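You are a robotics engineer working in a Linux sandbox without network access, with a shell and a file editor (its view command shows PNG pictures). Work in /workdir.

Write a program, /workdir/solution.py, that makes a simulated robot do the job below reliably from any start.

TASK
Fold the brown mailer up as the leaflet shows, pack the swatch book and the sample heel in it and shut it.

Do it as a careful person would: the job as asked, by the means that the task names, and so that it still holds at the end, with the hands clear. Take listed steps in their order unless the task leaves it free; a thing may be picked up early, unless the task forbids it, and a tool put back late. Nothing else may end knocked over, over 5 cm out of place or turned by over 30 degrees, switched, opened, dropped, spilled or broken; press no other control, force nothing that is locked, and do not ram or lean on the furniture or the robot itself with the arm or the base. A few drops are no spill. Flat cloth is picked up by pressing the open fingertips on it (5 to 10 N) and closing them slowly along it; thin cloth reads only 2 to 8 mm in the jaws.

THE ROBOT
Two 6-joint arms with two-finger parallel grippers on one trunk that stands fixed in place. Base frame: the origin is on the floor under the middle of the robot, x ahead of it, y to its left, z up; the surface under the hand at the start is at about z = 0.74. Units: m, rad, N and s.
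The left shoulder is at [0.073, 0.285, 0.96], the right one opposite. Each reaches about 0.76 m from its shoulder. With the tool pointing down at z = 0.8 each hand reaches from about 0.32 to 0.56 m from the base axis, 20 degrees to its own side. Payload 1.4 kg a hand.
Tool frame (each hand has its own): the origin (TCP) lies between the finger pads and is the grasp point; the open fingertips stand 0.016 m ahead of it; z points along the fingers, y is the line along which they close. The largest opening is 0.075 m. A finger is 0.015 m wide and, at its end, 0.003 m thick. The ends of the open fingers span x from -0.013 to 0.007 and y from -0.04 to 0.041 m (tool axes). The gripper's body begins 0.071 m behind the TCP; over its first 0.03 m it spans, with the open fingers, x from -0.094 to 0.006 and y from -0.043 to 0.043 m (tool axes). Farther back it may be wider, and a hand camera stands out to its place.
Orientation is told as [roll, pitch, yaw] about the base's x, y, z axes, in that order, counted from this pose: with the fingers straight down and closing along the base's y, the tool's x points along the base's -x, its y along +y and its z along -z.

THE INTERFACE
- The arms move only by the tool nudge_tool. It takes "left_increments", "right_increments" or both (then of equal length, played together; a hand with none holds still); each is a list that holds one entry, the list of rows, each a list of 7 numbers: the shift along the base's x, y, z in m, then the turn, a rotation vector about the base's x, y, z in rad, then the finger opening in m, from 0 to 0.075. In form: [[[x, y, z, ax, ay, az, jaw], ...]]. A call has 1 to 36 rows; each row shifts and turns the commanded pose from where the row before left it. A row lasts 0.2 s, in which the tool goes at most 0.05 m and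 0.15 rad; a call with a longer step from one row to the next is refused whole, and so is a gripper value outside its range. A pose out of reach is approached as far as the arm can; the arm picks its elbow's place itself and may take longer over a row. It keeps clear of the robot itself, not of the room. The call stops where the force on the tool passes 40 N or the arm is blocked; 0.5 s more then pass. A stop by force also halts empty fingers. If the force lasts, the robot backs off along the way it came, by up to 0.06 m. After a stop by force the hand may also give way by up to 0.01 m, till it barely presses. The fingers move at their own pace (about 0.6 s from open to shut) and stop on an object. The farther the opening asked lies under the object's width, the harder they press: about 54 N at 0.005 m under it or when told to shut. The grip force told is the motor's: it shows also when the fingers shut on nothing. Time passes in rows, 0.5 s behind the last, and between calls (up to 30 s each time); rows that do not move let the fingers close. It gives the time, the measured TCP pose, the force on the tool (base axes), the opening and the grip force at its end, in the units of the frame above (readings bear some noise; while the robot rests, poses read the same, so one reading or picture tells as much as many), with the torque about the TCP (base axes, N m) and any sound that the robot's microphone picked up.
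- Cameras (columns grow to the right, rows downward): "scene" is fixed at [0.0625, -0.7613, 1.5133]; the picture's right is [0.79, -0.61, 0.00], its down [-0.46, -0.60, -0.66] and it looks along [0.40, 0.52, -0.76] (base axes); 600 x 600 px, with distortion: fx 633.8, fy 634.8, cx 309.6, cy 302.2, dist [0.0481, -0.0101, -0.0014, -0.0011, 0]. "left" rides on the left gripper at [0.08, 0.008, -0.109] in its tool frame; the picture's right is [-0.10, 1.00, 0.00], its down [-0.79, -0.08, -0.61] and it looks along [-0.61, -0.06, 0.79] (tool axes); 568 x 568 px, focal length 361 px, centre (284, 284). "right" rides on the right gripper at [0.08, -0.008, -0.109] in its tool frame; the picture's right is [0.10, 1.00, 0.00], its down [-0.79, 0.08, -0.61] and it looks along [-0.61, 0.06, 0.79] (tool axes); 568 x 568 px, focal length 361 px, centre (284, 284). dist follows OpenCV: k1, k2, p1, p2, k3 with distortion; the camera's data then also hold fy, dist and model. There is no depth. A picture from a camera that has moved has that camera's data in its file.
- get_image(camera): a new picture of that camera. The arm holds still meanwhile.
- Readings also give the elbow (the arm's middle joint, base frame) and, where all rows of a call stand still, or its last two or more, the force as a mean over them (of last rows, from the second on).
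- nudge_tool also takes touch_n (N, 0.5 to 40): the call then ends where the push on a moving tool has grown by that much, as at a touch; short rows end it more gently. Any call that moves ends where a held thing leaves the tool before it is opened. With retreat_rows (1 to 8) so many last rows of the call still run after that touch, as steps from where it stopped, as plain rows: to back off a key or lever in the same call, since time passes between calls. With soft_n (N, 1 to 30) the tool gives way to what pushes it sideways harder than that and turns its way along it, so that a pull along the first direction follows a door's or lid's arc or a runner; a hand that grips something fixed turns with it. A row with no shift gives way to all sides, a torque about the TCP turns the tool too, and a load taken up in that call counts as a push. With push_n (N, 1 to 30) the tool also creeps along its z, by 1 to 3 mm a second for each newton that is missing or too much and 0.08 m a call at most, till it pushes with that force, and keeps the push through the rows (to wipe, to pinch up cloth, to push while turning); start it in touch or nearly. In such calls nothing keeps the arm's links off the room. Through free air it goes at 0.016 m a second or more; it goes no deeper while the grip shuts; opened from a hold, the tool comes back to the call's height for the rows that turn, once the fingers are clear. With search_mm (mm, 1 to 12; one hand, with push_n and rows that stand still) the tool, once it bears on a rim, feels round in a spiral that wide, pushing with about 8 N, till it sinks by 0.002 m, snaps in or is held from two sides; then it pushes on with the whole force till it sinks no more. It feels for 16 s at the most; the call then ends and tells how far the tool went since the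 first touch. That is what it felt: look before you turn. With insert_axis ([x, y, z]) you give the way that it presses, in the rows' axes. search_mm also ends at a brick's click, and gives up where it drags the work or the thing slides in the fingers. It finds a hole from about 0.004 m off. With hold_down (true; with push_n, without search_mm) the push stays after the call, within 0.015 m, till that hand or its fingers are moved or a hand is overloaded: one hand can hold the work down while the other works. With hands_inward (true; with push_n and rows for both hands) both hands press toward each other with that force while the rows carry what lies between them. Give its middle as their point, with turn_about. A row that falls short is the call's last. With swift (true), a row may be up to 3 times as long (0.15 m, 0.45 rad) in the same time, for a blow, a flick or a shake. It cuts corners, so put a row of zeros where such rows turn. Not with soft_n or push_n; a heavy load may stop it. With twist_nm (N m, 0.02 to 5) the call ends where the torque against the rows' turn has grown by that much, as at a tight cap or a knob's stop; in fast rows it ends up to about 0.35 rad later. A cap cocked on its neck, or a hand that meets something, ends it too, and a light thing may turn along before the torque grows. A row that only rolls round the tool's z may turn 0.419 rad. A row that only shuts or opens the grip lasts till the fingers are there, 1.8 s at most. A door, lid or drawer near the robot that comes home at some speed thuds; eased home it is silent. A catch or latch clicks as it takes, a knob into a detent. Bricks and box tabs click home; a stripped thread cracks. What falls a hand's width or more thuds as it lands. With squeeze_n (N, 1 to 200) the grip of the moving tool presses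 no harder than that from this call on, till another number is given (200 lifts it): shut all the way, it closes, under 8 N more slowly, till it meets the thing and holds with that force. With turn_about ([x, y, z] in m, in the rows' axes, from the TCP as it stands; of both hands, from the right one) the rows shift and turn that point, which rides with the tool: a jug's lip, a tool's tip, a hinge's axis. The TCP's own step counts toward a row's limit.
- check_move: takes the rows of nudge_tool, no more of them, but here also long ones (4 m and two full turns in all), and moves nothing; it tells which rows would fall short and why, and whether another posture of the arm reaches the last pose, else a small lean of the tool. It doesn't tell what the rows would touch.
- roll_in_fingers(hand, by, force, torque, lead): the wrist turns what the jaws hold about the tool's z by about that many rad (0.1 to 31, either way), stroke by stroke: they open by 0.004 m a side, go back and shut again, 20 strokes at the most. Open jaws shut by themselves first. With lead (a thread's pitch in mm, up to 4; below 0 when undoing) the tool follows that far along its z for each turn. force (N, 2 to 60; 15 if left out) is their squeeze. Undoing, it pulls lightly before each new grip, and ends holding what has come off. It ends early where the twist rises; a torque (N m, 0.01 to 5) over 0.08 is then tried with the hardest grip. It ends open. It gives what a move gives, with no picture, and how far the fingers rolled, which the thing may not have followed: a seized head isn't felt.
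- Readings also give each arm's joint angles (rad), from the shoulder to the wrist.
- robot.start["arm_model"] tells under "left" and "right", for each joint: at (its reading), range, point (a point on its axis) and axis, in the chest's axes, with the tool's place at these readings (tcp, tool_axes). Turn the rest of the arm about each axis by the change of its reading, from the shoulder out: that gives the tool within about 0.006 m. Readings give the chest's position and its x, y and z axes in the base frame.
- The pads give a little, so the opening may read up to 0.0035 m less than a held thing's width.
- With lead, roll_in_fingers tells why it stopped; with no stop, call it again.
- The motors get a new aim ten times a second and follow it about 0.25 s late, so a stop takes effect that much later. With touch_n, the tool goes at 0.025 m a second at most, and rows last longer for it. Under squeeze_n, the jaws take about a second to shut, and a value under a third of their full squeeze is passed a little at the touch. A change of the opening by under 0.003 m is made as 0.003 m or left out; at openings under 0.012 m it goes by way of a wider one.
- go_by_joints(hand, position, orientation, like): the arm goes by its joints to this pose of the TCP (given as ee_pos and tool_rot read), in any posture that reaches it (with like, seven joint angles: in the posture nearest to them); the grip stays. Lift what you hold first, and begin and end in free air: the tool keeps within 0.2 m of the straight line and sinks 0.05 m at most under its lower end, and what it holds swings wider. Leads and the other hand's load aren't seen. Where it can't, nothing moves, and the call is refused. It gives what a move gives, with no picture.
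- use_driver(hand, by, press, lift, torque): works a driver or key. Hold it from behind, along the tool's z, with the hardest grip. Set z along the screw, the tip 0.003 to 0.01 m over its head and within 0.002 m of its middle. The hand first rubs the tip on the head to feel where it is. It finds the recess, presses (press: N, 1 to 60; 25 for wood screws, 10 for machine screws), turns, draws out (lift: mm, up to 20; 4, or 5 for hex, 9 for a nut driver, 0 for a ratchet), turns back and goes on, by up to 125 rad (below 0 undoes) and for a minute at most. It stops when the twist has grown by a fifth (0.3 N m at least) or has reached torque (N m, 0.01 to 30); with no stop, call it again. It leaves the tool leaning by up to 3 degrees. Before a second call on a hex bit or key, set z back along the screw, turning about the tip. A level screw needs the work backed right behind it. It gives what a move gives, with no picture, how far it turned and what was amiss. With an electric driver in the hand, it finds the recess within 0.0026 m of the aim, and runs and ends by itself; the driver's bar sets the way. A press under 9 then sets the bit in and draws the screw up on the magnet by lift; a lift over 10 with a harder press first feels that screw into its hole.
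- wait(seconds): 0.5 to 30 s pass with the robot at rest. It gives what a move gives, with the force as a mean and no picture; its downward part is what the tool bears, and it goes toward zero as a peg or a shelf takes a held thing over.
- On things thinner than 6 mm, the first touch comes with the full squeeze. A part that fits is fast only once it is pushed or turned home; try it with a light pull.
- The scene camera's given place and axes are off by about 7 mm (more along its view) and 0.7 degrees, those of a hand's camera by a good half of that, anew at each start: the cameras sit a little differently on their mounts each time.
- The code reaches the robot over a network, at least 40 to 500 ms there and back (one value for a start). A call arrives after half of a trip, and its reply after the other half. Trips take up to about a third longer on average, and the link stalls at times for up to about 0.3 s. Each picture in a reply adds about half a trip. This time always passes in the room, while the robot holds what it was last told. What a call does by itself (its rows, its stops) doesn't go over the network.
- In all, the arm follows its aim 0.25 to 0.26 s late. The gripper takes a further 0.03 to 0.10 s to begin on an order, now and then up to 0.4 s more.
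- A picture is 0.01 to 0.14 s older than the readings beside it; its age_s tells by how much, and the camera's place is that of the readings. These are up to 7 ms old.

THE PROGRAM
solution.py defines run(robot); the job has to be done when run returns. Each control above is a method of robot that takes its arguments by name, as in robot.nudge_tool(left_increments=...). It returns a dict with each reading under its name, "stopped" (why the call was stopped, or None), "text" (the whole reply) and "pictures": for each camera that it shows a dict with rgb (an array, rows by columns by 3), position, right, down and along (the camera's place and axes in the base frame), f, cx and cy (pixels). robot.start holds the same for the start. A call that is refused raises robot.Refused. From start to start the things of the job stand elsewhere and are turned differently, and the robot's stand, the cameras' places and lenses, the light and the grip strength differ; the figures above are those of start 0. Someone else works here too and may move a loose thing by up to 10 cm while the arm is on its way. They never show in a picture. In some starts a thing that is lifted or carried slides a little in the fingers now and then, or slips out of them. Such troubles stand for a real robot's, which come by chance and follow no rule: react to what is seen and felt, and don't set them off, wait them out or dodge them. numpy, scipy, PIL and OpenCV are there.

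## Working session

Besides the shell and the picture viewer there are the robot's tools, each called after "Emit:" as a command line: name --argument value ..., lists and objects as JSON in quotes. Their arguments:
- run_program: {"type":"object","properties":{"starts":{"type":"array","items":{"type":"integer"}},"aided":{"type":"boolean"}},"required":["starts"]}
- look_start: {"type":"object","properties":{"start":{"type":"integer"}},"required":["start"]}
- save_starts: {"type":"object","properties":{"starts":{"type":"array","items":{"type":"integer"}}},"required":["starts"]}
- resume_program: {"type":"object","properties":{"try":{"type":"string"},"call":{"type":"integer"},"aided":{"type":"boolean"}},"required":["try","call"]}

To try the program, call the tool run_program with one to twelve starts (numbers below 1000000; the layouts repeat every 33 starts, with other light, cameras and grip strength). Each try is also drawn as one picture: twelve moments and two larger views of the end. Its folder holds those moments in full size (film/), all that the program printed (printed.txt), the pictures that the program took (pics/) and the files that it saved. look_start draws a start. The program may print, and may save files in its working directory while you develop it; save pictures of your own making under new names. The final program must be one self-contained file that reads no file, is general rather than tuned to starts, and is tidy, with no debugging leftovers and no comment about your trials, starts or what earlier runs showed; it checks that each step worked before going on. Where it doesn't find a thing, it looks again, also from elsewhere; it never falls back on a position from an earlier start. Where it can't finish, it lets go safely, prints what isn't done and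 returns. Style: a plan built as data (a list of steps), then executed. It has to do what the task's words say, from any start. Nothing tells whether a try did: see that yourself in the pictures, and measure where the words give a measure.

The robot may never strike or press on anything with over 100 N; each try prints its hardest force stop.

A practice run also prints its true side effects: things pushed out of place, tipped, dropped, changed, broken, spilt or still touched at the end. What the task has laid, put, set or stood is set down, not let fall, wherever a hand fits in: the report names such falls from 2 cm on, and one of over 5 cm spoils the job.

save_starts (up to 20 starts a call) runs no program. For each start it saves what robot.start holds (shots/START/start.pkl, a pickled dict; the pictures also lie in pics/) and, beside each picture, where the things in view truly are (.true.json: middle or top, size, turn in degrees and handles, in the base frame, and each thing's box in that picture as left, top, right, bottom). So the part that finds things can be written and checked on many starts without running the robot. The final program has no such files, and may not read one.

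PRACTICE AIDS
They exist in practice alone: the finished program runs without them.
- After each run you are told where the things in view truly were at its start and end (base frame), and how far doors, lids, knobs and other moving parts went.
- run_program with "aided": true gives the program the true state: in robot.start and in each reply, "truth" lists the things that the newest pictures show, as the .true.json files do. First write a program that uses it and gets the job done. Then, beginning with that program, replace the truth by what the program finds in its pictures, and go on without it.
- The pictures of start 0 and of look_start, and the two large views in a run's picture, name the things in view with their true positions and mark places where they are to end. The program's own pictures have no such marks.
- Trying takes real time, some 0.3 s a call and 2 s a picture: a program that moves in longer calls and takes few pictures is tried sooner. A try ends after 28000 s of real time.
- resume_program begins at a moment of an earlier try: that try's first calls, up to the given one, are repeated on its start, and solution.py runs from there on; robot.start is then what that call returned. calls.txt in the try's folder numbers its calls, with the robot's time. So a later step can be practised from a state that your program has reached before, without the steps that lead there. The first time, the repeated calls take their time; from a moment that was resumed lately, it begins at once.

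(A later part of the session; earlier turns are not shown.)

```bash
cd /workdir && cat src/p1.py src/p2.py
```

```text
"""Folds the brown mailer, packs the swatch book and the sample heel in it and shuts it.

Lengths are in mm and forces in N. Places are in the robot's base frame, but with z = 0 on the
table top. Joint angles are in rad, all other angles in degrees. The plan is at the end.
"""
import re
from collections import namedtuple
from contextlib import suppress
from copy import copy
from itertools import product

import cv2
import numpy as np
from scipy.optimize import least_squares
from scipy.spatial import cKDTree
from scipy.spatial.transform import Rotation

# ------------------------------------------------------------------------------------ geometry

X, Y, Z = np.eye(3)
ZERO = np.zeros(3)
TABLE_HEIGHT = 740.0


def sin(angle):
    return np.sin(np.radians(angle))


def cos(angle):
    return np.cos(np.radians(angle))


def unit(vector):
    return np.asarray(vector, float) / np.linalg.norm(vector)


def rotation(vector):
    return cv2.Rodrigues(np.array(vector, float))[0]


def rotation_vector(matrix):
    return Rotation.from_matrix(matrix).as_rotvec()


def heading(yaw):
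    return rotation(np.radians(yaw) * Z)


def from_robot(position):
    return 1000 * np.asarray(position, float) - TABLE_HEIGHT * Z


def tool_axes(pointing, camera_side):
    z = unit(pointing)
    y = unit(np.cross(z, camera_side))
    return np.column_stack([np.cross(y, z), y, z])


def placed(points, pose):
    """Points of a thing that lies on the table at pose = (x, y, yaw)."""
    return np.asarray(points) @ heading(pose[2]).T + (pose[0], pose[1], 0)


def grid(*values):
    return np.stack(np.meshgrid(*values, indexing="ij"), -1).astype(float)


def blend(value, table):
    """Interpolates the rows of a table by its first column."""
    first, *others = np.transpose(table)
    return [np.interp(value, first, column) for column in others]


# ---------------------------------------------------------------------------------------- arms

class Trouble(Exception):
    """A step can't go on as planned."""


# A posture, the extra joint travel that makes the soft arm push there, and the finger opening.
Key = namedtuple("Key", "joints push jaw")


class Arm:
    """One arm: its kinematics, its calibration, its last reading and its last command."""

    AXES = (Z, Y, Y, Y, X, Z)
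    LINKS = ((20, 0, 0), (0, 0, 264), (-60, 0, 245), (0, 0, 74), (0, 0, 0), (44, 0, 182.3))
    RANGE = np.array([(-2.5, -1.53, 0.04, -1.53, -1.53, -2.05), (2.5, 2.05, 3.05, 1.53, 1.53, 2.05)])
    STIFFNESS = 1000 * np.array([80, 75, 80, 11, 11, 10])
    TIP_AHEAD = 16.0

    def __init__(self, name, start):
        self.name = name
        self.side = 1 if name == "left" else -1
        self.base = from_robot((0.06, 0.3 * self.side, 0.96))
        self.set_errors(np.zeros(15))
        self.read(start)
        self.aim = Key(None, 0, min(self.gap, 75.0))
        self.slacken()
        self.watching = False
        eye, axes = camera_pose(start["pictures"][name])
        tip, tool = self.reading
        self.mount = tool.T @ (eye - tip), tool.T @ axes

    def set_errors(self, errors):
        self.joint_error, self.base_error, self.mount_shift, self.mount_turn = np.split(errors, (6, 9, 12))

    def read(self, reply):
        tool = Rotation.from_euler("xyz", reply[self.name + "_tool_rot"]).as_matrix() * (-1, 1, -1)
        self.reading = from_robot(reply[self.name + "_ee_pos"]) + self.TIP_AHEAD * tool[:, 2], tool
        self.gap = 1000 * reply[self.name + "_finger_gap"]

    def slacken(self):
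        """Takes the place where the arm is as its command."""
        self.command, self.aim = self.reading, Key(self.inverse(*self.reading), 0, self.aim.jaw)

    def aim_at(self, key):
        """Takes a key as the command; gives the TCP's shift, its turn and the jaw's way."""
        (old_tip, old_tool), old_jaw = self.command, self.aim.jaw
        self.command = tip, tool = self.chain(np.clip(key.joints + key.push, *self.RANGE))[:2]
        self.aim, self.watching = key._replace(jaw=np.clip(key.jaw, 0, 75)), False
        shift = tip - old_tip - self.TIP_AHEAD * (tool - old_tool)[:, 2]
        return shift, rotation_vector(tool @ old_tool.T), (old_jaw, self.aim.jaw)

    def chain(self, joints):
        """The fingertip, the tool's axes and each joint's point and axis, without calibration."""
        point, tool, hinges = self.base, np.eye(3), []
        for axis, link, angle in zip(self.AXES, self.LINKS, joints):
            hinges.append((point, tool @ axis))
            tool = tool @ rotation(angle * axis)
            point = point + tool @ link
        return point, tool, hinges

    def inverse(self, tip, tool):
        wrist = tip - tool @ self.LINKS[5] - self.base
        swing = np.arctan2(wrist[1], wrist[0])
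        pitch, lean, roll = Rotation.from_matrix(rotation(-swing * Z) @ tool).as_euler("YXZ")
        pitch %= 2 * np.pi
        out = np.hypot(*wrist[:2]) - self.LINKS[0][0] - self.LINKS[3][2] * np.sin(pitch)
        up = wrist[2] - self.LINKS[3][2] * np.cos(pitch)
        upper, fore = np.linalg.norm(self.LINKS[1:3], axis=1)
        bend = np.arccos(np.clip((out**2 + up**2 - upper**2 - fore**2) / (2 * upper * fore), -1, 0.995))
        shoulder = np.arctan2(out, up) - np.arctan2(fore * np.sin(bend), upper + fore * np.cos(bend))
        elbow = bend - np.arctan2(self.LINKS[2][0], self.LINKS[2][2])
        return np.array([swing, shoulder, elbow, pitch - shoulder - elbow, lean, roll])

    def true_pose(self, reading):
        tip, tool, _ = self.chain(self.inverse(*reading) + self.joint_error)
        return tip + self.base_error, tool

    def true_camera(self, eye, axes):
        offset, turn = self.mount
        tool = axes @ turn.T
        tip, tool = self.true_pose((eye - tool @ offset, tool))
        return tip + tool @ (offset + self.mount_shift), tool @ rotation(self.mount_turn) @ turn

    def key(self, tip, tool, jaw=0.0, loads=()):
        """The key that truly puts the fingertip there while it exerts the (point, force) loads."""
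        joints = self.inverse(tip - self.base_error, tool)
        torques = [sum(np.cross(at - self.base_error - point, force) @ axis for at, force in loads)
                   for point, axis in self.chain(joints)[2]]
        return Key(joints - self.joint_error, np.array(torques) / self.STIFFNESS, jaw)

    def backed(self, key, distance):
        """The unloaded key so far behind another, along the fingers."""
        tip, tool, _ = self.chain(key.joints)
        return Key(self.inverse(tip - distance * tool[:, 2], tool), 0, key.jaw)

    def astray(self):
        """How far the fingertip is from its key, or from where the key's push would take it on."""
        way = np.linspace(self.chain(self.aim.joints)[0], self.command[0], 10)
        return np.linalg.norm(way - self.reading[0], axis=1).min()

    def leeway(self, key):
        """How far the joints stay from the ends of their ranges."""
        return min(np.min(key.joints - self.RANGE[0]), np.min(self.RANGE[1] - key.joints))

    def view_key(self, eye, target, camera_side):
        """The key from which the hand's camera looks at a target."""
        offset, turn = self.mount
        tool = tool_axes(np.subtract(target, eye), camera_side) @ tool_axes(turn[:, 2], X).T
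        return self.key(eye - tool @ offset, tool)


class Body:
    """Moves the two arms through lists of keys."""

    def __init__(self, robot):
        self.robot = robot
        self.arms = {name: Arm(name, robot.start) for name in ("left", "right")}
        self.heard = ""

    def listen(self, reply):
        for arm in self.arms.values():
            arm.read(reply)
        self.heard += str(reply.get("heard") or "")

    def wait(self, seconds):
        self.listen(self.robot.wait(seconds=seconds))

    def move(self, paths, step=12, hold=1, **options):
        """Goes in straight lines, by at most step mm a row, then stands still for hold rows.

        The robot stops, and both arms go slack, when card slides from between two fingers or
        jolts a hand that only holds. The move is then taken up again where it was.
        """
        holding = {arm: [arm.aim] for arm in self.arms.values() if np.any(arm.aim.push) and arm not in paths}
        harmless = ["left the tool"] + [f"({arm.name} hand): the force" for arm in holding]
        for _ in range(6):
            rows, stages = self.rows(paths, step, hold)
            stop, row = self.send(rows, options)
            if not stop:
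                if max(arm.astray() for arm in paths) < 32:
                    return
                raise Trouble("something holds a hand back")
            for arm in self.arms.values() if "now the measured" in stop else paths:
                arm.slacken()
            if not any(words in stop for words in harmless):
                break
            paths = {arm: keys[stages[row]:] or keys[-1:] for arm, keys in {**holding, **paths}.items()}
        raise Trouble(stop)

    @staticmethod
    def rows(paths, step, hold):
        """The rows for each arm, and the index of the key that each row leads to."""
        rows, stages = {arm: [] for arm in paths}, []
        for stage in range(max(map(len, paths.values()))):
            legs = [arm.aim_at(keys[min(stage, len(keys) - 1)]) for arm, keys in paths.items()]
            count = 1 + int(max(max(np.linalg.norm(shift) / step, np.linalg.norm(turn) / 0.14)
                                for shift, turn, _ in legs))
            stages += [stage] * count
            for arm, (shift, turn, jaws) in zip(paths, legs):
                rows[arm] += [np.r_[shift / count / 1000, turn / count, jaw / 1000].tolist()
                              for jaw in np.linspace(*jaws, count + 1)[1:]]
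        for arm in paths:
            rows[arm] += [[0.0] * 6 + rows[arm][-1][6:]] * hold
        return rows, stages + stages[-1:] * hold

    def allows(self, arm, key):
        """Whether an arm would get to a key while it keeps clear of the robot."""
        shift, turn, _ = copy(arm).aim_at(key)
        row = np.r_[shift / 1000, turn, key.jaw / 1000].tolist()
        return arm.leeway(key) > 0.1 and "every row" in self.robot.check_move(**{arm.name + "_increments": [[row]]})["text"]

    def send(self, rows, options):
        """Gives why the robot stopped short, if it did, and in which row."""
        for first in range(0, max(map(len, rows.values())), 36):
            increments = {arm.name + "_increments": [rows[arm][first:first + 36]] for arm in rows}
            try:
                reply = self.robot.nudge_tool(**increments, **options)
            except self.robot.Refused as refusal:
                return str(refusal), first
            self.listen(reply)
            if reply["stopped"]:
                row = re.search(r"row (\d+)", reply["stopped"])
                return reply["stopped"], first + int(row[1]) - 1 if row else first
            if "short by" in reply["text"]:
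                return "the arm can't get there", first
        return None, None

    def swing(self, paths, hold=0):
        """Goes through free air, turning the joints evenly from key to key."""
        fine = {}
        for arm, keys in paths.items():
            joints, jaw, fine[arm] = arm.inverse(*arm.command), arm.aim.jaw, []
            for key in keys:
                count = 1 + int(np.abs(key.joints - joints).max() / 0.12)
                fine[arm] += [Key(joints + (key.joints - joints) * part, 0, jaw + (key.jaw - jaw) * part)
                              for part in np.linspace(0, 1, count + 1)[1:]]
                joints, jaw = key.joints, key.jaw
        self.move(fine, step=45, hold=hold)


# -------------------------------------------------------------------------------------- mailer

# The flat blank, seen from the middle of its base: u runs toward the lid, v to the left.
Panel = namedtuple("Panel", "parent hinge axis corners")
CARD = 3.0


def both_sides(half):
    return half + [(u, -v) for u, v in reversed(half)]


def blank_panels():
    def panel(parent, hinge, axis, outline):
        corners = np.array([[(u, v, z) for u, v in outline] for z in (0, CARD)], float)
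        return Panel(parent, np.array([*hinge, CARD / 2]), axis, corners)

    def both_ends(half):
        return half + [(-u, v) for u, v in reversed(half)]

    panels = {
        "base": panel(None, (0, 0), ZERO, both_sides([(-64, 103.5), (64, 103.5)])),
        "front": panel("base", (-64, 0), Y, both_sides([(-127, 99.4), (-64, 99.4)])),
        "back": panel("base", (64, 0), -Y, both_sides([(64, 99.4), (127.4, 99.4)])),
        "lid": panel("back", (127.4, 0), -Y, both_sides([(127.4, 92.6), (251.5, 92.6)])),
        "flap": panel("lid", (251.5, 0), -Y, both_sides([(251.5, 87.5), (290.2, 87.5), (301.4, 81.2), (307.6, 70)])),
    }
    ear = [(67.5, 99.4), (125, 99.4), (122.6, 134.4), (108.9, 159.7), (71, 159.7), (67.5, 156.5)]
    wing = [(127.5, 92.6), (244.4, 92.6), (225.5, 145.9), (181.7, 145.9), (161.6, 134.4), (144.7, 121.5), (135.1, 110)]
    inner = [(61.3, 173.1), (58.5, 233.7), (46.9, 233.7), (43.8, 236.5), (23.4, 236.5), (20.3, 233.7)]
    for side, sign in (("left_", 1), ("right_", -1)):
        for name, parent, outline in (
                ("front_ear", "front", [(-u, v) for u, v in ear]),
                ("back_ear", "back", ear),
                ("outer", "base", both_ends([(65.5, 103.5), (65.5, 166.6)])),
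                ("top", side + "outer", both_ends([(61.5, 166.6), (61.3, 173.1)])),
                ("inner", side + "top", both_ends(inner)),
                ("wing", "lid", wing)):
            outline = [(u, sign * v) for u, v in outline]
            panels[side + name] = panel(parent, outline[0], sign * X, outline)
    return panels


def outline_samples(corners):
    """Points along the edges of both faces of a panel, each with a close neighbour."""
    pairs = []
    for start, end in zip(corners.reshape(-1, 3), np.roll(corners, -1, 1).reshape(-1, 3)):
        length = np.linalg.norm(end - start)
        pairs.append(start + (end - start) * (np.arange(1, length, 2)[:, None, None] + [[0], [0.1]]) / length)
    return np.concatenate(pairs)


def hangs_on(name, crease):
    return name == crease or (name is not None and hangs_on(PANELS[name].parent, crease))


PANELS = blank_panels()
FIRST_CORNERS = np.cumsum([0] + [panel.corners.size // 3 for panel in PANELS.values()])
SAMPLES = {name: outline_samples(panel.corners) for name, panel in PANELS.items()}
MOVED_BY = np.repeat([[hangs_on(name, crease) for crease in PANELS] for name in PANELS],
                     [len(points) for points in SAMPLES.values()], 0)


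def panel_frames(pose, angles):
    """For each panel the turn and shift that take it from the flat blank to where it is."""
    frames = {None: (heading(pose[2]), placed(ZERO, pose))}
    for name, panel in PANELS.items():
        turn, shift = frames[panel.parent]
        fold = rotation(np.radians(angles.get(name, 0)) * panel.axis)
        frames[name] = turn @ fold, turn @ (panel.hinge - fold @ panel.hinge) + shift
    del frames[None]
    return frames


def panel_corners(pose, angles):
    return np.concatenate([PANELS[name].corners.reshape(-1, 3) @ turn.T + shift
                           for name, (turn, shift) in panel_frames(pose, angles).items()])


def by_panel(corners):
    return [corners[first:last] for first, last in zip(FIRST_CORNERS, FIRST_CORNERS[1:])]


# -------------------------------------------------------------------------------------- vision

CELL = 10
CELLS = grid(np.arange(0, 900, CELL), np.arange(-750, 750, CELL), [0])[:, :, 0]


def camera_pose(picture):
    axes = np.column_stack([picture["right"], picture["down"], picture["along"]])
    return from_robot(picture["position"]), Rotation.from_matrix(axes).as_matrix()


def pixels(image, points):
    column, row = np.clip(np.rint(points), 0, np.subtract(image.shape[1::-1], 1)).astype(int).T
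    return image[row, column]


class View:
    """A picture sorted by colour, with the outline of the card against the green table."""

    def __init__(self, picture):
        self.as_read = self.eye, self.axes = camera_pose(picture)
        self.focal = np.array([picture["f"], picture.get("fy", picture["f"])])
        self.centre = np.array([picture["cx"], picture["cy"]]) - 0.5
        rgb = np.asarray(picture["rgb"], np.float32)
        if picture.get("dist") is not None:
            lens = np.vstack([np.column_stack([np.diag(self.focal), self.centre]), Z])
            rgb = cv2.undistort(rgb, lens, np.asarray(picture["dist"], float))
        red, green, blue = np.log(cv2.GaussianBlur(rgb, (0, 0), 1.0) + 4).transpose(2, 0, 1)
        redness, yellowness, light = red - green, green - blue, green - 5.0
        table = (redness < -0.12) & (yellowness > 0.06)
        if table.sum() > 2000:
            redness += -0.27 - np.median(redness[table])
            yellowness += 0.17 - np.median(yellowness[table])
            light -= np.median(light[table])
        brown, vivid = (redness > 0.03) & (yellowness > 0.13), yellowness + redness / 2 > 0.52
        self.colours = {
            "table": (redness < -0.14) & (yellowness > 0.07),
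            "card": brown & ~vivid,
            "orange": brown & vivid,
            "white": (np.abs(redness + 0.01) < 0.1) & (yellowness < 0.15) & (light > 0.1),
        }
        self.colours["ground"] = self.colours["card"] | self.colours["table"]
        both = np.dstack([self.colours["card"], self.colours["table"]]).astype(np.uint8)
        self.evidence = cv2.erode(both, np.ones((4, 4), np.uint8))[::3, ::3].copy()
        self.outline, self.normals = self.card_outline(redness + 0.06)

    def card_outline(self, level):
        inside = (level > 0).astype(np.uint8)
        rim = inside > cv2.erode(inside, cv2.getStructuringElement(cv2.MORPH_CROSS, (3, 3)))
        points = np.argwhere(rim)[::2, ::-1].astype(float)
        slope = np.dstack(np.gradient(level)[::-1])
        normals = -pixels(cv2.GaussianBlur(slope, (0, 0), 1.2), points)
        normals /= np.linalg.norm(normals, axis=1, keepdims=True) + 1e-9
        good = np.all([pixels(self.colours[colour], points + offset * normals)
                       for colour, offset in (("card", -4), ("card", -2), ("table", 3), ("table", 4.5))], 0)
        fall = np.maximum(-(pixels(slope, points) * normals).sum(1), 0.02)
        points += normals * (np.minimum(pixels(level, points) / fall, 1) + 0.26)[:, None]
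        return points[good], normals[good]

    def project(self, points):
        local = (points - self.eye) @ self.axes
        return local[..., :2] / np.maximum(local[..., 2:], 10) * self.focal + self.centre

    def on_level(self, points, height):
        """Where the lines of sight through these pixels pass that height."""
        rays = np.c_[(points - self.centre) / self.focal, np.ones(len(points))] @ self.axes.T
        return self.eye + rays * (height - self.eye[2]) / np.minimum(rays[:, 2:], -0.01)

    def sees(self, colour, points):
        """Which points of a grid lie in front of that colour."""
        image = self.colours[colour].astype(np.uint8)
        return cv2.remap(image, self.project(points).astype(np.float32), None, cv2.INTER_NEAREST)

    def behind(self, corners):
        """How much card and how much table show where panels with these corners would."""
        mask = np.zeros(self.evidence.shape[:2], np.uint8)
        for points in by_panel((self.project(corners) * 8 / 3).astype(np.int32)):
            cv2.fillConvexPoly(mask, cv2.convexHull(points), 1, cv2.LINE_8, 3)
        return np.multiply(cv2.mean(self.evidence, mask)[:2], cv2.countNonZero(mask))

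    def match(self, corners, samples, reach):
        """Pairs seen outline points with samples on the model's silhouette."""
        mask = np.zeros(self.colours["card"].shape, np.uint8)
        for points in by_panel(np.rint(self.project(corners) * 8).astype(np.int32)):
            low, high = points.reshape(2, -1, 2)
            for face in (low, high, *np.stack([low, high, np.roll(high, 1, 0), np.roll(low, 1, 0)], 1)):
                cv2.fillPoly(mask, [face], 1, cv2.LINE_8, 3)
        points, neighbours = self.project(samples).transpose(1, 0, 2)
        normals = (neighbours - points)[:, ::-1] * (1, -1)
        normals /= np.linalg.norm(normals, axis=1, keepdims=True) + 1e-9
        outward = pixels(mask, points - 1.6 * normals).astype(int) - pixels(mask, points + 1.6 * normals)
        normals *= outward[:, None]
        rim = np.flatnonzero(outward)
        tree = cKDTree(np.c_[points[rim], 1.5 * reach * normals[rim]])
        distance, nearest = tree.query(np.c_[self.outline, 1.5 * reach * self.normals], distance_upper_bound=reach)
        paired = rim[nearest[distance < reach]]
        return paired, normals[paired], ((points[paired] - self.outline[distance < reach]) * normals[paired]).sum(1)


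def agreement(views, corners):
    card, table = sum(view.behind(corners) for view in views)
    return card - table


# bare is the share of the fitted mailer in whose place the views show table.
Fit = namedtuple("Fit", "pose angles information bare")


def fit_outline(views, pose, angles, spreads, reaches=(24, 16, 12, 8, 6, 5, 4, 4)):
    """Fits the mailer's pose, its creases and the cameras to the outlines that the views show.

    spreads tells how far off these may be: x, y, yaw, each panel's angle, then each camera's
    shift and turn. The views are corrected in place.
    """
    start = np.r_[pose, [angles.get(name, 0) for name in PANELS]]
    change, size = np.zeros(len(spreads)), len(start)
    for reach in reaches:
        frames, corners = panel_frames(pose, angles), panel_corners(pose, angles)
        samples = np.concatenate([SAMPLES[name] @ turn.T + shift for name, (turn, shift) in frames.items()])
        hinges = [(placed(ZERO, pose), Z)] + [(turn @ PANELS[name].hinge + shift, turn @ PANELS[name].axis)
                                              for name, (turn, shift) in frames.items()]
        twists = np.radians([np.r_[np.cross(point, axis), axis] for point, axis in hinges])
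        information = np.diag(np.power(spreads, -2.0))
        gradient = information @ change
        for index, view in enumerate(views):
            which, normals, misses = view.match(corners, samples, reach)
            points = samples[which, 0]
            local = (points - view.eye) @ view.axes
            across = normals * view.focal / local[:, 2:]
            pull = np.c_[across, -(across * local[:, :2]).sum(1) / local[:, 2]] @ view.axes.T
            slopes = np.zeros((len(which), len(spreads)))
            slopes[:, :size] = np.c_[pull[:, :2], np.c_[pull, np.cross(points, pull)] @ twists.T]
            slopes[:, 3:size] *= MOVED_BY[which]
            slopes[:, size + 6 * index:][:, :6] = -np.c_[pull, np.radians(np.cross(points - view.eye, pull))]
            weighted = slopes.T * 0.1 / ((reach / 6) ** 2 + misses**2)
            information, gradient = information + weighted @ slopes, gradient + weighted @ misses
        update = -np.linalg.solve(information, gradient)
        change += update
        pose, angles = (start + change[:size])[:3], dict(zip(PANELS, (start + change[:size])[3:]))
        for view, (shift, turn) in zip(views, update[size:].reshape(-1, 2, 3)):
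            view.eye, view.axes = view.eye + shift, rotation(np.radians(turn)) @ view.axes
    card, table = sum(view.behind(panel_corners(pose, angles)) for view in views)
    return Fit(pose, angles, information, (table + 1) / (card + table + 1))


def fit_mailer(views, pose, angles, unsure):
    """Fits the mailer near a pose; the unsure creases may be at any angle."""
    views, angles = [copy(view) for view in views], dict(angles)
    cameras = [1.5, 1.5, 1.5, 0.2, 0.2, 0.2] * len(views)
    if unsure:
        pose = fit_outline(views, pose, angles, np.r_[20, 20, 10, [1] * len(PANELS), cameras], (24, 16, 8)).pose
    for name, usual in [(name, angles[name]) for name in unsure] * 2:
        angles[name] = max(usual + np.arange(-120, 61, 10), key=lambda angle: agreement(
            views, panel_corners(pose, {**angles, name: angle})) - 0.7 * abs(angle - usual))
    return fit_outline(views, pose, angles, np.r_[20, 20, 10, [6] * len(PANELS), cameras])


def best_pose(score, guess, spans, steps):
    """The pose with the highest score within spans of a guess, sought in ever finer steps."""
    best = guess + grid(*[np.arange(-span, span + 1, step) for span, step in zip(spans, steps)])
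    for keep in (8, 4, 2, 1):
        best = sorted(np.unique(best.reshape(-1, 3), axis=0), key=score)[-keep:]
        steps = np.divide(steps, 2)
        best = np.array([candidate + steps * grid(*[(-1, 0, 1)] * 3) for candidate in best])
    return max(best.reshape(-1, 3), key=score)


def search_pose(views, angles, pose, reach, turn):
    """The pose within reach and turn of a guess at which the mailer best covers the card seen."""
    shape = panel_corners(ZERO, angles)
    return best_pose(lambda tried: agreement(views, placed(shape, tried)), pose, (reach, reach, turn), (40, 40, 20))


class Thing:
    """A flat thing to pack, given by half of its outline; it has its colour at these levels."""

    HEIGHT = 17

    def __init__(self, name, colour, levels, half):
        self.name, self.colour, self.levels = name, colour, levels
        corners = np.array([(u, v, 0) for u, v in both_sides(half)], float)
        self.length, self.width, _ = np.ptp(corners, axis=0)
        self.rim = outline_samples(corners[None])[::3, 0]

    def outline(self, margin):
        return self.rim * (1 + 2 * margin / np.array([self.length, self.width, 1]))

    def shell(self, *margins):
        return np.array([self.outline(margin) + level * Z for margin, level in product(margins, self.levels)])


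BOOK = Thing("swatch book", "white", [Thing.HEIGHT], [(-50, 22), (50, 22)])
HEEL = Thing("sample heel", "orange", [2, Thing.HEIGHT], [(-32, 3), (-29, 12), (-23, 20), (-12, 26), (0, 28), (32, 26.5)])


def sighting(thing, views):
    """The pose at which the views show a thing lying by itself, or None."""
    def shares(points):
        seen = np.array([sum(view.sees(colour, points) for view in views) for colour in (thing.colour, "ground")])
        return seen / (seen.sum(0) + 0.1)

    def lead(pose, points=thing.shell(-8, -4, -2, -1, 0)):
        own, ground = shares(placed(points, pose))
        return np.mean(own - ground)

    own, ground = shares(CELLS + thing.HEIGHT * Z)
    ring = np.abs(np.linalg.norm(grid(range(-8, 9), range(-8, 9)), axis=2) - 7) < 1
    likeness = cv2.blur(own, (5, 5)) * cv2.filter2D(ground - 2 * own, -1, ring / ring.sum())
    for _ in range(3):
        guess = CELLS.reshape(-1, 3)[likeness.argmax()]
        pose = best_pose(lead, best_pose(lead, guess, (24, 24, 90), (12, 12, 30)), (3, 3, 180), (3, 3, 10))
        own, ground = shares(placed([thing.outline(30) + thing.HEIGHT / 2 * Z], pose)).mean((1, 2))
        if lead(pose, thing.shell(-5)) > 0.55 and own < 0.06 and ground > 0.4:
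            return pose
        likeness[np.linalg.norm(CELLS - guess, axis=2) < 60] = -1
    return None
```

```bash
cd /workdir && cat src/p3.py src/p4.py src/p5.py
```

```text
# ------------------------------------------------------------------------------------- looking

FOOTPRINT = np.concatenate(list(SAMPLES.values()))[::10, 0]
ARM_SPREADS = np.r_[np.radians([1, 1, 1.5, 3, 3, 3]), [10] * 3, [4] * 3, np.radians([0.5] * 3)]


def locate_camera(view, pose):
    """Corrects a view by the flat blank; gives the weights that its shift and turn deserve."""
    spreads = np.r_[[1e-3] * (3 + len(PANELS)), [30] * 3, [6] * 3]
    fit = fit_outline([view], pose, {}, spreads, (50, 50, 40, 40, 30, 30, 20, 14, 10, 8, 6, 5, 4, 4))
    noise = np.diag(np.square([0.5] * 3 + [0.1] * 3))
    return np.linalg.inv(np.linalg.cholesky(np.linalg.inv(fit.information[-6:, -6:]) + noise))


def calibrate(shots, pose):
    """Fits each arm's errors to its views of the flat blank; gives the blank's pose and the misfits."""
    located = [(arm, view, locate_camera(view, pose)) for arm, views in shots.items() for view in views]

    def misses(values):
        for arm, errors in zip(shots, values[3:].reshape(len(shots), -1)):
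            arm.set_errors(errors * ARM_SPREADS)
        found = []
        for arm, view, weights in located:
            eye, axes = arm.true_camera(*view.as_read)
            seen = placed(view.eye - placed(ZERO, pose), pose * (1, 1, 0) + values[:3])
            turn = rotation_vector(axes @ (heading(values[2]) @ view.axes).T)
            found.append(weights @ np.r_[eye - seen, np.degrees(turn)])
        return np.array(found)

    values, trust = np.zeros(3 + len(ARM_SPREADS) * len(shots)), 1
    for _ in range(4):
        values = least_squares(lambda guess: np.r_[(trust * misses(guess)).ravel(), guess[3:]], values, max_nfev=4).x
        misfits = np.linalg.norm(misses(values), axis=1, keepdims=True)
        trust = 1 / np.hypot(1, misfits / 5)
    return pose + values[:3], misfits


class Job:
    """The body and what it has seen of the mailer, the things to pack and the table."""

    def __init__(self, robot):
        self.body = Body(robot)
        self.arms = self.body.arms
        self.scene_camera = camera_pose(robot.start["pictures"]["scene"])
        self.pose = None
        self.angles = dict.fromkeys(PANELS, 0.0)
        self.places = {}
        self.free = np.zeros(CELLS.shape[:2], bool)
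        self.hold = self.holder = None

    def hand(self, name, pose=None):
        return Hand(self.body, self.arms[name], self.pose if pose is None else pose)

    def view(self, camera):
        view = View(self.body.robot.get_image(camera=camera)["pictures"][camera])
        view.eye, view.axes = self.arms[camera].true_camera(*view.as_read) if camera in self.arms else self.scene_camera
        return view

    def view_from(self, arm, spin, eye, target):
        """A hand's view from a place on its own side, with its camera spun out from the robot's side."""
        key = arm.view_key(np.multiply(eye, (1, arm.side, 1)), target, (-cos(spin), arm.side * sin(spin), 0))
        self.body.swing({arm: [key]}, hold=1)
        return self.view(arm.name)

    def views(self):
        return [self.view(name) for name, arm in self.arms.items() if arm.watching] + [self.view("scene")]

    def note_free(self, views):
        for view in views:
            self.free |= view.sees("table", CELLS) > 0

    def note_covered(self, outline):
        """Counts the table under one of the job's own things as free."""
        mask = np.zeros(self.free.shape, np.uint8)
        cv2.fillPoly(mask, [np.rint((outline - CELLS[0, 0])[:, 1::-1] / CELL).astype(np.int32)], 1)
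        self.free |= cv2.dilate(mask, np.ones((3, 3), np.uint8)) > 0

    def blocked(self, points):
        """How many of these points are not over free table."""
        return np.sum(~pixels(self.free, (points - CELLS[0, 0])[:, 1::-1] / CELL))

    def look(self, expected=()):
        """Sees anew where the mailer is and how it is folded; gives how far it has moved."""
        views = self.views()
        angles = {**self.angles, **dict(expected)}
        fit = fit_mailer(views, self.pose, angles, expected)
        if fit.bare > 0.02:
            again = fit_mailer(views, search_pose(views, angles, self.pose, 120, 40), angles, expected)
            fit = min(fit, again, key=lambda candidate: candidate.bare)
        if fit.bare > 0.2:
            raise Trouble("the mailer doesn't look as it should")
        moved = apart(fit.pose, self.pose)
        self.pose, self.angles = fit.pose, fit.angles
        return moved


def apart(pose, other):
    """About how far the walls move between two poses of the mailer."""
    return np.linalg.norm(np.subtract(pose, other) * (1, 1, 2))


# --------------------------------------------------------------------------------------- hands

def attitude(slope, yaw=0, roll=0, tipped=0):
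    """The way the fingers point and the side their camera is on, in a Hand's axes.

    The fingers point inward, down by slope and toward the lid by yaw. The camera is on the
    robot's side, or rolled underneath from there. All that is then tipped toward the robot.
    """
    pointing = np.array([sin(yaw) * cos(slope), -cos(yaw) * cos(slope), -sin(slope)])
    level = np.array([-cos(yaw), -sin(yaw), 0])
    camera_side = level * cos(roll) + np.cross(pointing, level) * sin(roll)
    return np.array([pointing, camera_side]) @ rotation(np.radians(tipped) * Y)


def on_panel(panel, spot, **angles):
    """Where a spot of the flat blank is at these angles, and the way its panel folds there."""
    turn, shift = panel_frames(ZERO, angles)[panel]
    return turn @ spot + shift, turn[:, 2]


class Hand:
    """An arm at work on a thing, in that thing's axes u, w and z.

    w runs toward the arm's own side, so the mailer's near panels are always the left_ ones.
    """

    def __init__(self, body, arm, pose):
        self.body, self.arm, self.pose = body, arm, np.array(pose, float)
        self.origin, self.axes = placed(ZERO, pose), heading(pose[2]) * (1, arm.side, 1)

    def place(self, point):
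        return self.origin + self.axes @ point

    def key(self, tip, directions, force=ZERO, jaw=0, loads=None):
        loads = [(self.place(at), self.axes @ push) for at, push in loads or [(tip, force)]]
        return self.arm.key(self.place(tip), tool_axes(*directions @ self.axes.T), jaw, loads)

    def push(self, contact, directions, force=0):
        tip, way = contact
        return self.key(tip, directions, force * way)

    def span(self, loads, pointing, camera_side):
        """The key with one fingertip at each of two (point, force) loads."""
        (first, _), (second, _) = loads
        side = np.cross(second - first, pointing)
        directions = np.array([pointing, side * np.sign(side @ camera_side)])
        return self.key((first + second) / 2, directions, jaw=np.linalg.norm(second - first), loads=loads)

    def tip(self):
        return (self.arm.true_pose(self.arm.reading)[0] - self.origin) @ self.axes

    def move(self, *keys, **options):
        self.body.move({self.arm: keys}, **options)

    def swing(self, *keys):
        self.body.swing({self.arm: keys})

    def enter(self, key, distance=70):
        self.swing(self.arm.backed(key, distance))

    def leave(self, *keys, distance=70):
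        self.move(*keys, self.arm.backed(keys[-1], distance), step=20, hold=0)


def watch(job, *names):
    """Takes hands up and aside, to where their cameras see the mailer."""
    hands = [job.hand(name, ZERO) for name in names if not job.arms[name].watching]
    if hands:
        job.body.swing({hand.arm: [hand.key((390, 230, 235), attitude(80, 0, 90))] for hand in hands}, hold=1)
    for hand in hands:
        hand.arm.watching = True
        if np.linalg.norm(hand.arm.command[0] - hand.arm.reading[0]) > 8:
            hand.arm.slacken()


def approach(job, name, key_for, distance):
    """Brings a hand to short of a key on the mailer, and follows if the mailer is moved meanwhile."""
    for _ in range(4):
        hand = job.hand(name)
        hand.enter(key_for(hand), distance)
        if not any(arm.watching for arm in job.arms.values()) or job.look() < 10:
            return job.hand(name)
        watch(job, name)
    raise Trouble("the mailer doesn't stay where it is")


class Press(namedtuple("Press", "arm spot attitude force")):
    """Shut fingers that hold the card down on the table."""

    def key(self, hand, share=1.0, brace=0, height=0):
        return hand.key((*self.spot, CARD + height), attitude(*self.attitude), (0, -brace, -share * self.force))

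    def take(self, job):
        hand = approach(job, self.arm, lambda hand: self.key(hand, 0), 100)
        hand.move(self.key(hand, 0, height=25), step=30, hold=0)
        hand.move(*[self.key(hand, share) for share in (0, 0.5, 1)])
        return hand

    def release(self, hand):
        hand.leave(self.key(hand, 0.5), self.key(hand, 0), self.key(hand, 0, height=20), distance=80)


class Grip(namedtuple("Grip", "arm x angle height slope")):
    """Fingers that take the front wall, slide the mailer to x and hold it down there."""

    def key(self, hand, share=1.0, brace=0, angle=None, jaw=0):
        angle = angle or self.angle
        tip, _ = on_panel("front", (-64 - self.height, 54, CARD / 2), front=angle)
        return hand.key(tip, attitude(self.slope, 0, 90, 90 - angle), (0, -brace, -share * 20), jaw)

    def take(self, job):
        angle = np.clip(job.angles["front"], 65, 85)
        hand = approach(job, self.arm, lambda hand: self.key(hand, 0, angle=angle, jaw=55), 110)
        hand.move(self.key(hand, 0, angle=angle, jaw=55), step=15, hold=0)
        hand.move(self.key(hand, 0, angle=angle, jaw=20), self.key(hand, 0, angle=angle), hold=3, squeeze_n=200)
        hand = job.hand(self.arm, (self.x, 0, 0))
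        hand.move(self.key(hand, 0.05))
        hand.move(self.key(hand))
        return hand

    def release(self, hand):
        hand.move(self.key(hand, 0))
        hand.move(self.key(hand, 0, jaw=55), hold=2)
        hand.leave(self.key(hand, 0, angle=82, jaw=55), distance=110)


def change_hold(job, hold):
    if job.hold not in (None, hold):
        job.hold.release(job.holder)
        if not hold or hold.arm != job.hold.arm:
            watch(job, job.hold.arm)
        job.hold = None
    if job.hold != hold:
        job.holder, job.hold = hold.take(job), hold


def let_go(job):
    """Eases both hands off whatever they touch, from wherever they are, and takes them away."""
    for arm in sorted(job.arms.values(), key=lambda arm: job.hold is not None and arm.name == job.hold.arm):
        if not arm.watching:
            here = Key(arm.inverse(*arm.reading), 0, arm.aim.jaw)
            opened = here._replace(jaw=arm.gap + 20 * (arm.gap > 1))
            for key in (here, opened, arm.backed(opened, 70), arm.backed(opened, 140)):
                with suppress(Trouble):
                    job.body.move({arm: [key]}, step=15, hold=2, squeeze_n=200)
            with suppress(Trouble):
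                watch(job, arm.name)
    job.hold = None
# ---------------------------------------------------------------------------------- making room

# Each view is (spin of the camera, its place on the arm's own side).
BLANK_VIEWS = ((130, (380, 60, 330)), (120, (470, 310, 240)), (100, (280, 330, 310)), (90, (400, 150, 240)),
               (-20, (280, 260, 230)), (-50, (270, -50, 240)), (-60, (360, -40, 240)), (-70, (290, 40, 240)))
TABLE_VIEWS = (((0, (320, 200, 330)), (600, 150)), ((0, (240, 420, 310)), (440, 460)))


def stand_aside(job, *names):
    hands = [job.hand(name, ZERO) for name in names]
    job.body.swing({hand.arm: [hand.key((270, 450, 250), attitude(90))] for hand in hands}, hold=1)


def table_views(job, arm):
    return [job.view_from(arm, *view, (x, arm.side * y, 0)) for view, (x, y) in TABLE_VIEWS]


def survey(job):
    """Finds the flat blank, calibrates the arms and cameras on it and maps the table."""
    stand_aside(job, *job.arms)
    views = [job.view("scene")]
    watch(job, *job.arms)
    pose = search_pose(views + job.views(), {}, np.array([400.0, -60, 0]), 240, 180)
    stand_aside(job, "right")
    shots, others = {}, {}
    for name, arm in job.arms.items():
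        shots[arm] = [job.view_from(arm, *view, placed((60, 0, 0), pose)) for view in BLANK_VIEWS]
        others[arm] = table_views(job, arm)
        stand_aside(job, name)
    scene = job.view("scene")
    watch(job, *job.arms)
    job.pose, misfits = calibrate(shots, search_pose(sum(shots.values(), [])[::3], {}, pose, 120, 40))
    if np.sum(misfits > 8) > 2:
        raise Trouble("the views of the blank don't agree")
    locate_camera(scene, job.pose)
    job.scene_camera, views = (scene.eye, scene.axes), [scene]
    for arm in shots:
        for view in shots[arm] + others[arm]:
            view.eye, view.axes = arm.true_camera(*view.as_read)
            views.append(view)
    job.note_free(views)
    for outline in by_panel(panel_corners(job.pose, {})):
        job.note_covered(outline[:len(outline) // 2])
    for thing in (BOOK, HEEL):
        find(job, thing, views)


def find(job, thing, views):
    """Notes where a thing lies; where these views don't show it, the hands look over the table."""
    found = sightings(thing, views)
    for name, arm in job.arms.items():
        if not found:
            watch(job, *job.arms)
            found = sightings(thing, table_views(job, arm) + [job.view("scene")])
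            watch(job, name)
    if not found:
        raise Trouble(f"the {thing.name} is nowhere to be seen")
    job.places[thing] = found[0]
    job.note_covered(placed(thing.outline(5), found[0]))


WIDEST_GRASP = 66


def grasp(hand, height, jaw=0, lean=30, u=0):
    return hand.key((u, 0, 7 + height), attitude(90 - lean, 90, 90), jaw=jaw)


def best_grasp(job, thing, leans):
    """The hand, turned as the thing is, and the first of these leans with which it can be taken."""
    place = job.places[thing]
    turns = (0, 180) if thing.length > WIDEST_GRASP else (0, 90, 180, 270)
    hands = [job.hand("left" if place[1] > 0 else "right", place + (0, 0, turn)) for turn in turns]
    hands.sort(key=lambda hand: abs(grasp(hand, 0).joints[5]))
    for lean, hand in product(leans, hands):
        if all(job.body.allows(hand.arm, grasp(hand, height, 75, lean, -10)) for height in (0, 80)):
            return hand, lean
    return None


def pick_up(job, thing, leans):
    """Takes a thing by its sides and lifts it a little; gives the hand and its lean."""
    for _ in range(4):
        watch(job, *job.arms)
        place, choice = job.places[thing], best_grasp(job, thing, leans)
        if not choice:
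            raise Trouble(f"the {thing.name} is out of reach")
        hand, lean = choice
        hand.swing(grasp(hand, 80, 75, lean))
        hand.move(grasp(hand, 45, 75, lean), step=20)
        find(job, thing, [job.view(hand.arm.name)])
        shift = job.places[thing] - place
        if np.hypot(*shift[:2]) < 20 and not hand.arm.watching:
            hand = job.hand(hand.arm.name, hand.pose + (*shift[:2], (shift[2] + 45) % 90 - 45))
            hand.move(grasp(hand, 25, 75, lean), grasp(hand, 0, 75, lean))
            hand.move(grasp(hand, 0, 0, lean), hold=4, squeeze_n=25)
            hand.move(grasp(hand, 15, 0, lean))
            check_held(hand, thing)
            return hand, lean
    raise Trouble(f"the {thing.name} doesn't stay where it is")


def check_held(hand, thing):
    if not thing.width - 8 < hand.arm.gap < min(thing.length + 6, WIDEST_GRASP + 4):
        raise Trouble(f"the {thing.name} isn't in the fingers")


def open_a_little(hand, key):
    opened = key._replace(jaw=hand.arm.gap + 10)
    hand.move(opened, hold=3, squeeze_n=200)
    return opened


def out_of_the_way(job, thing):
    return abs(job.places[thing][1]) > 360


def set_aside(job, thing):
    hand, lean = pick_up(job, thing, (15, 0, 30, 45, -15))
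    side = hand.arm.side
    spots = grid(np.arange(390, 520, 20), side * np.arange(380, 540, 20), [side * 20]).reshape(-1, 3)
    spot = min(spots, key=lambda spot: np.hypot(spot[0] - 410, spot[1] - side * 430)
               + 100 * sum(job.blocked(placed(thing.outline(margin), spot)) for margin in (-20, 0, 20, 40)))
    hand = job.hand(hand.arm.name, spot)
    hand.move(grasp(hand, 15, 0, lean), step=25)
    check_held(hand, thing)
    hand.move(grasp(hand, 0, 0, lean), step=8, hold=2)
    hand.leave(open_a_little(hand, grasp(hand, 0, 0, lean)), distance=90)
    find(job, thing, [job.view(hand.arm.name)])
    watch(job, hand.arm.name)


def roomy_pose(job, wanted):
    """The pose nearest to the wanted one at which the table has room for what lies flat of the mailer."""
    flat = 1.05 * FOOTPRINT[FOOTPRINT[:, 0] < (400 if job.angles["back"] < 20 else 230)]

    def cost(pose):
        points = placed(flat, pose)
        return 10 * job.blocked(points[points[:, 0] > pose[0] - 105]) + np.hypot(*(pose - wanted)[:2] * (1, 2))

    return min(wanted + grid(np.arange(-70, 71, 10), np.arange(-40, 41, 20), [0]).reshape(-1, 3), key=cost)


def lies_at(job, wanted):
    return apart(job.pose, roomy_pose(job, wanted)) < 15


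def dragging(job, arm, start, way, part, height, force):
    """The key of a fingertip that drags the card, at a part of the way."""
    hand, ahead = job.hand(arm.name, start + part * way), job.hand(arm.name, start + (part + 0.01) * way)
    tip = np.array([0, 115, CARD + height])
    outward = (hand.place(tip) - arm.base) * (1, 1, 0)
    lean = np.interp(np.linalg.norm(outward), (420, 620), (0.35, 0.85))
    directions = np.array([lean * unit(outward) - Z, -outward]) @ hand.axes
    friction = 0.55 * (part > 0) * unit(ahead.place(tip) - hand.place(tip)) @ hand.axes
    return hand.key(tip, directions, force * (friction - Z))


def slide(job, wanted):
    """Slides and turns the mailer under two fingertips, a stretch at a time."""
    def keys(*stations):
        return {arm: [dragging(job, arm, start, way, *station) for station in stations] for arm in job.arms.values()}

    for _ in range(6):
        if lies_at(job, wanted):
            return
        turn = np.clip((wanted[2] - job.pose[2] + 180) % 360 - 180, -40, 40)
        start, way = np.r_[job.pose[:2], -turn / 2], roomy_pose(job, (*wanted[:2], job.pose[2] + turn)) - job.pose
        job.body.swing(keys((0, 90, 0), (0, 25, 0)))
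        job.body.move(keys((0, 0, 0), (0, 0, 12)))
        job.body.move(keys(*[(part, 0, 12) for part in np.linspace(0.01, 1.1, 5)]))
        job.body.move(keys((1.1, 0, 0), (1.1, 90, 0)), step=20, hold=0)
        watch(job, *job.arms)
        job.pose = job.pose + way
        job.look()
```

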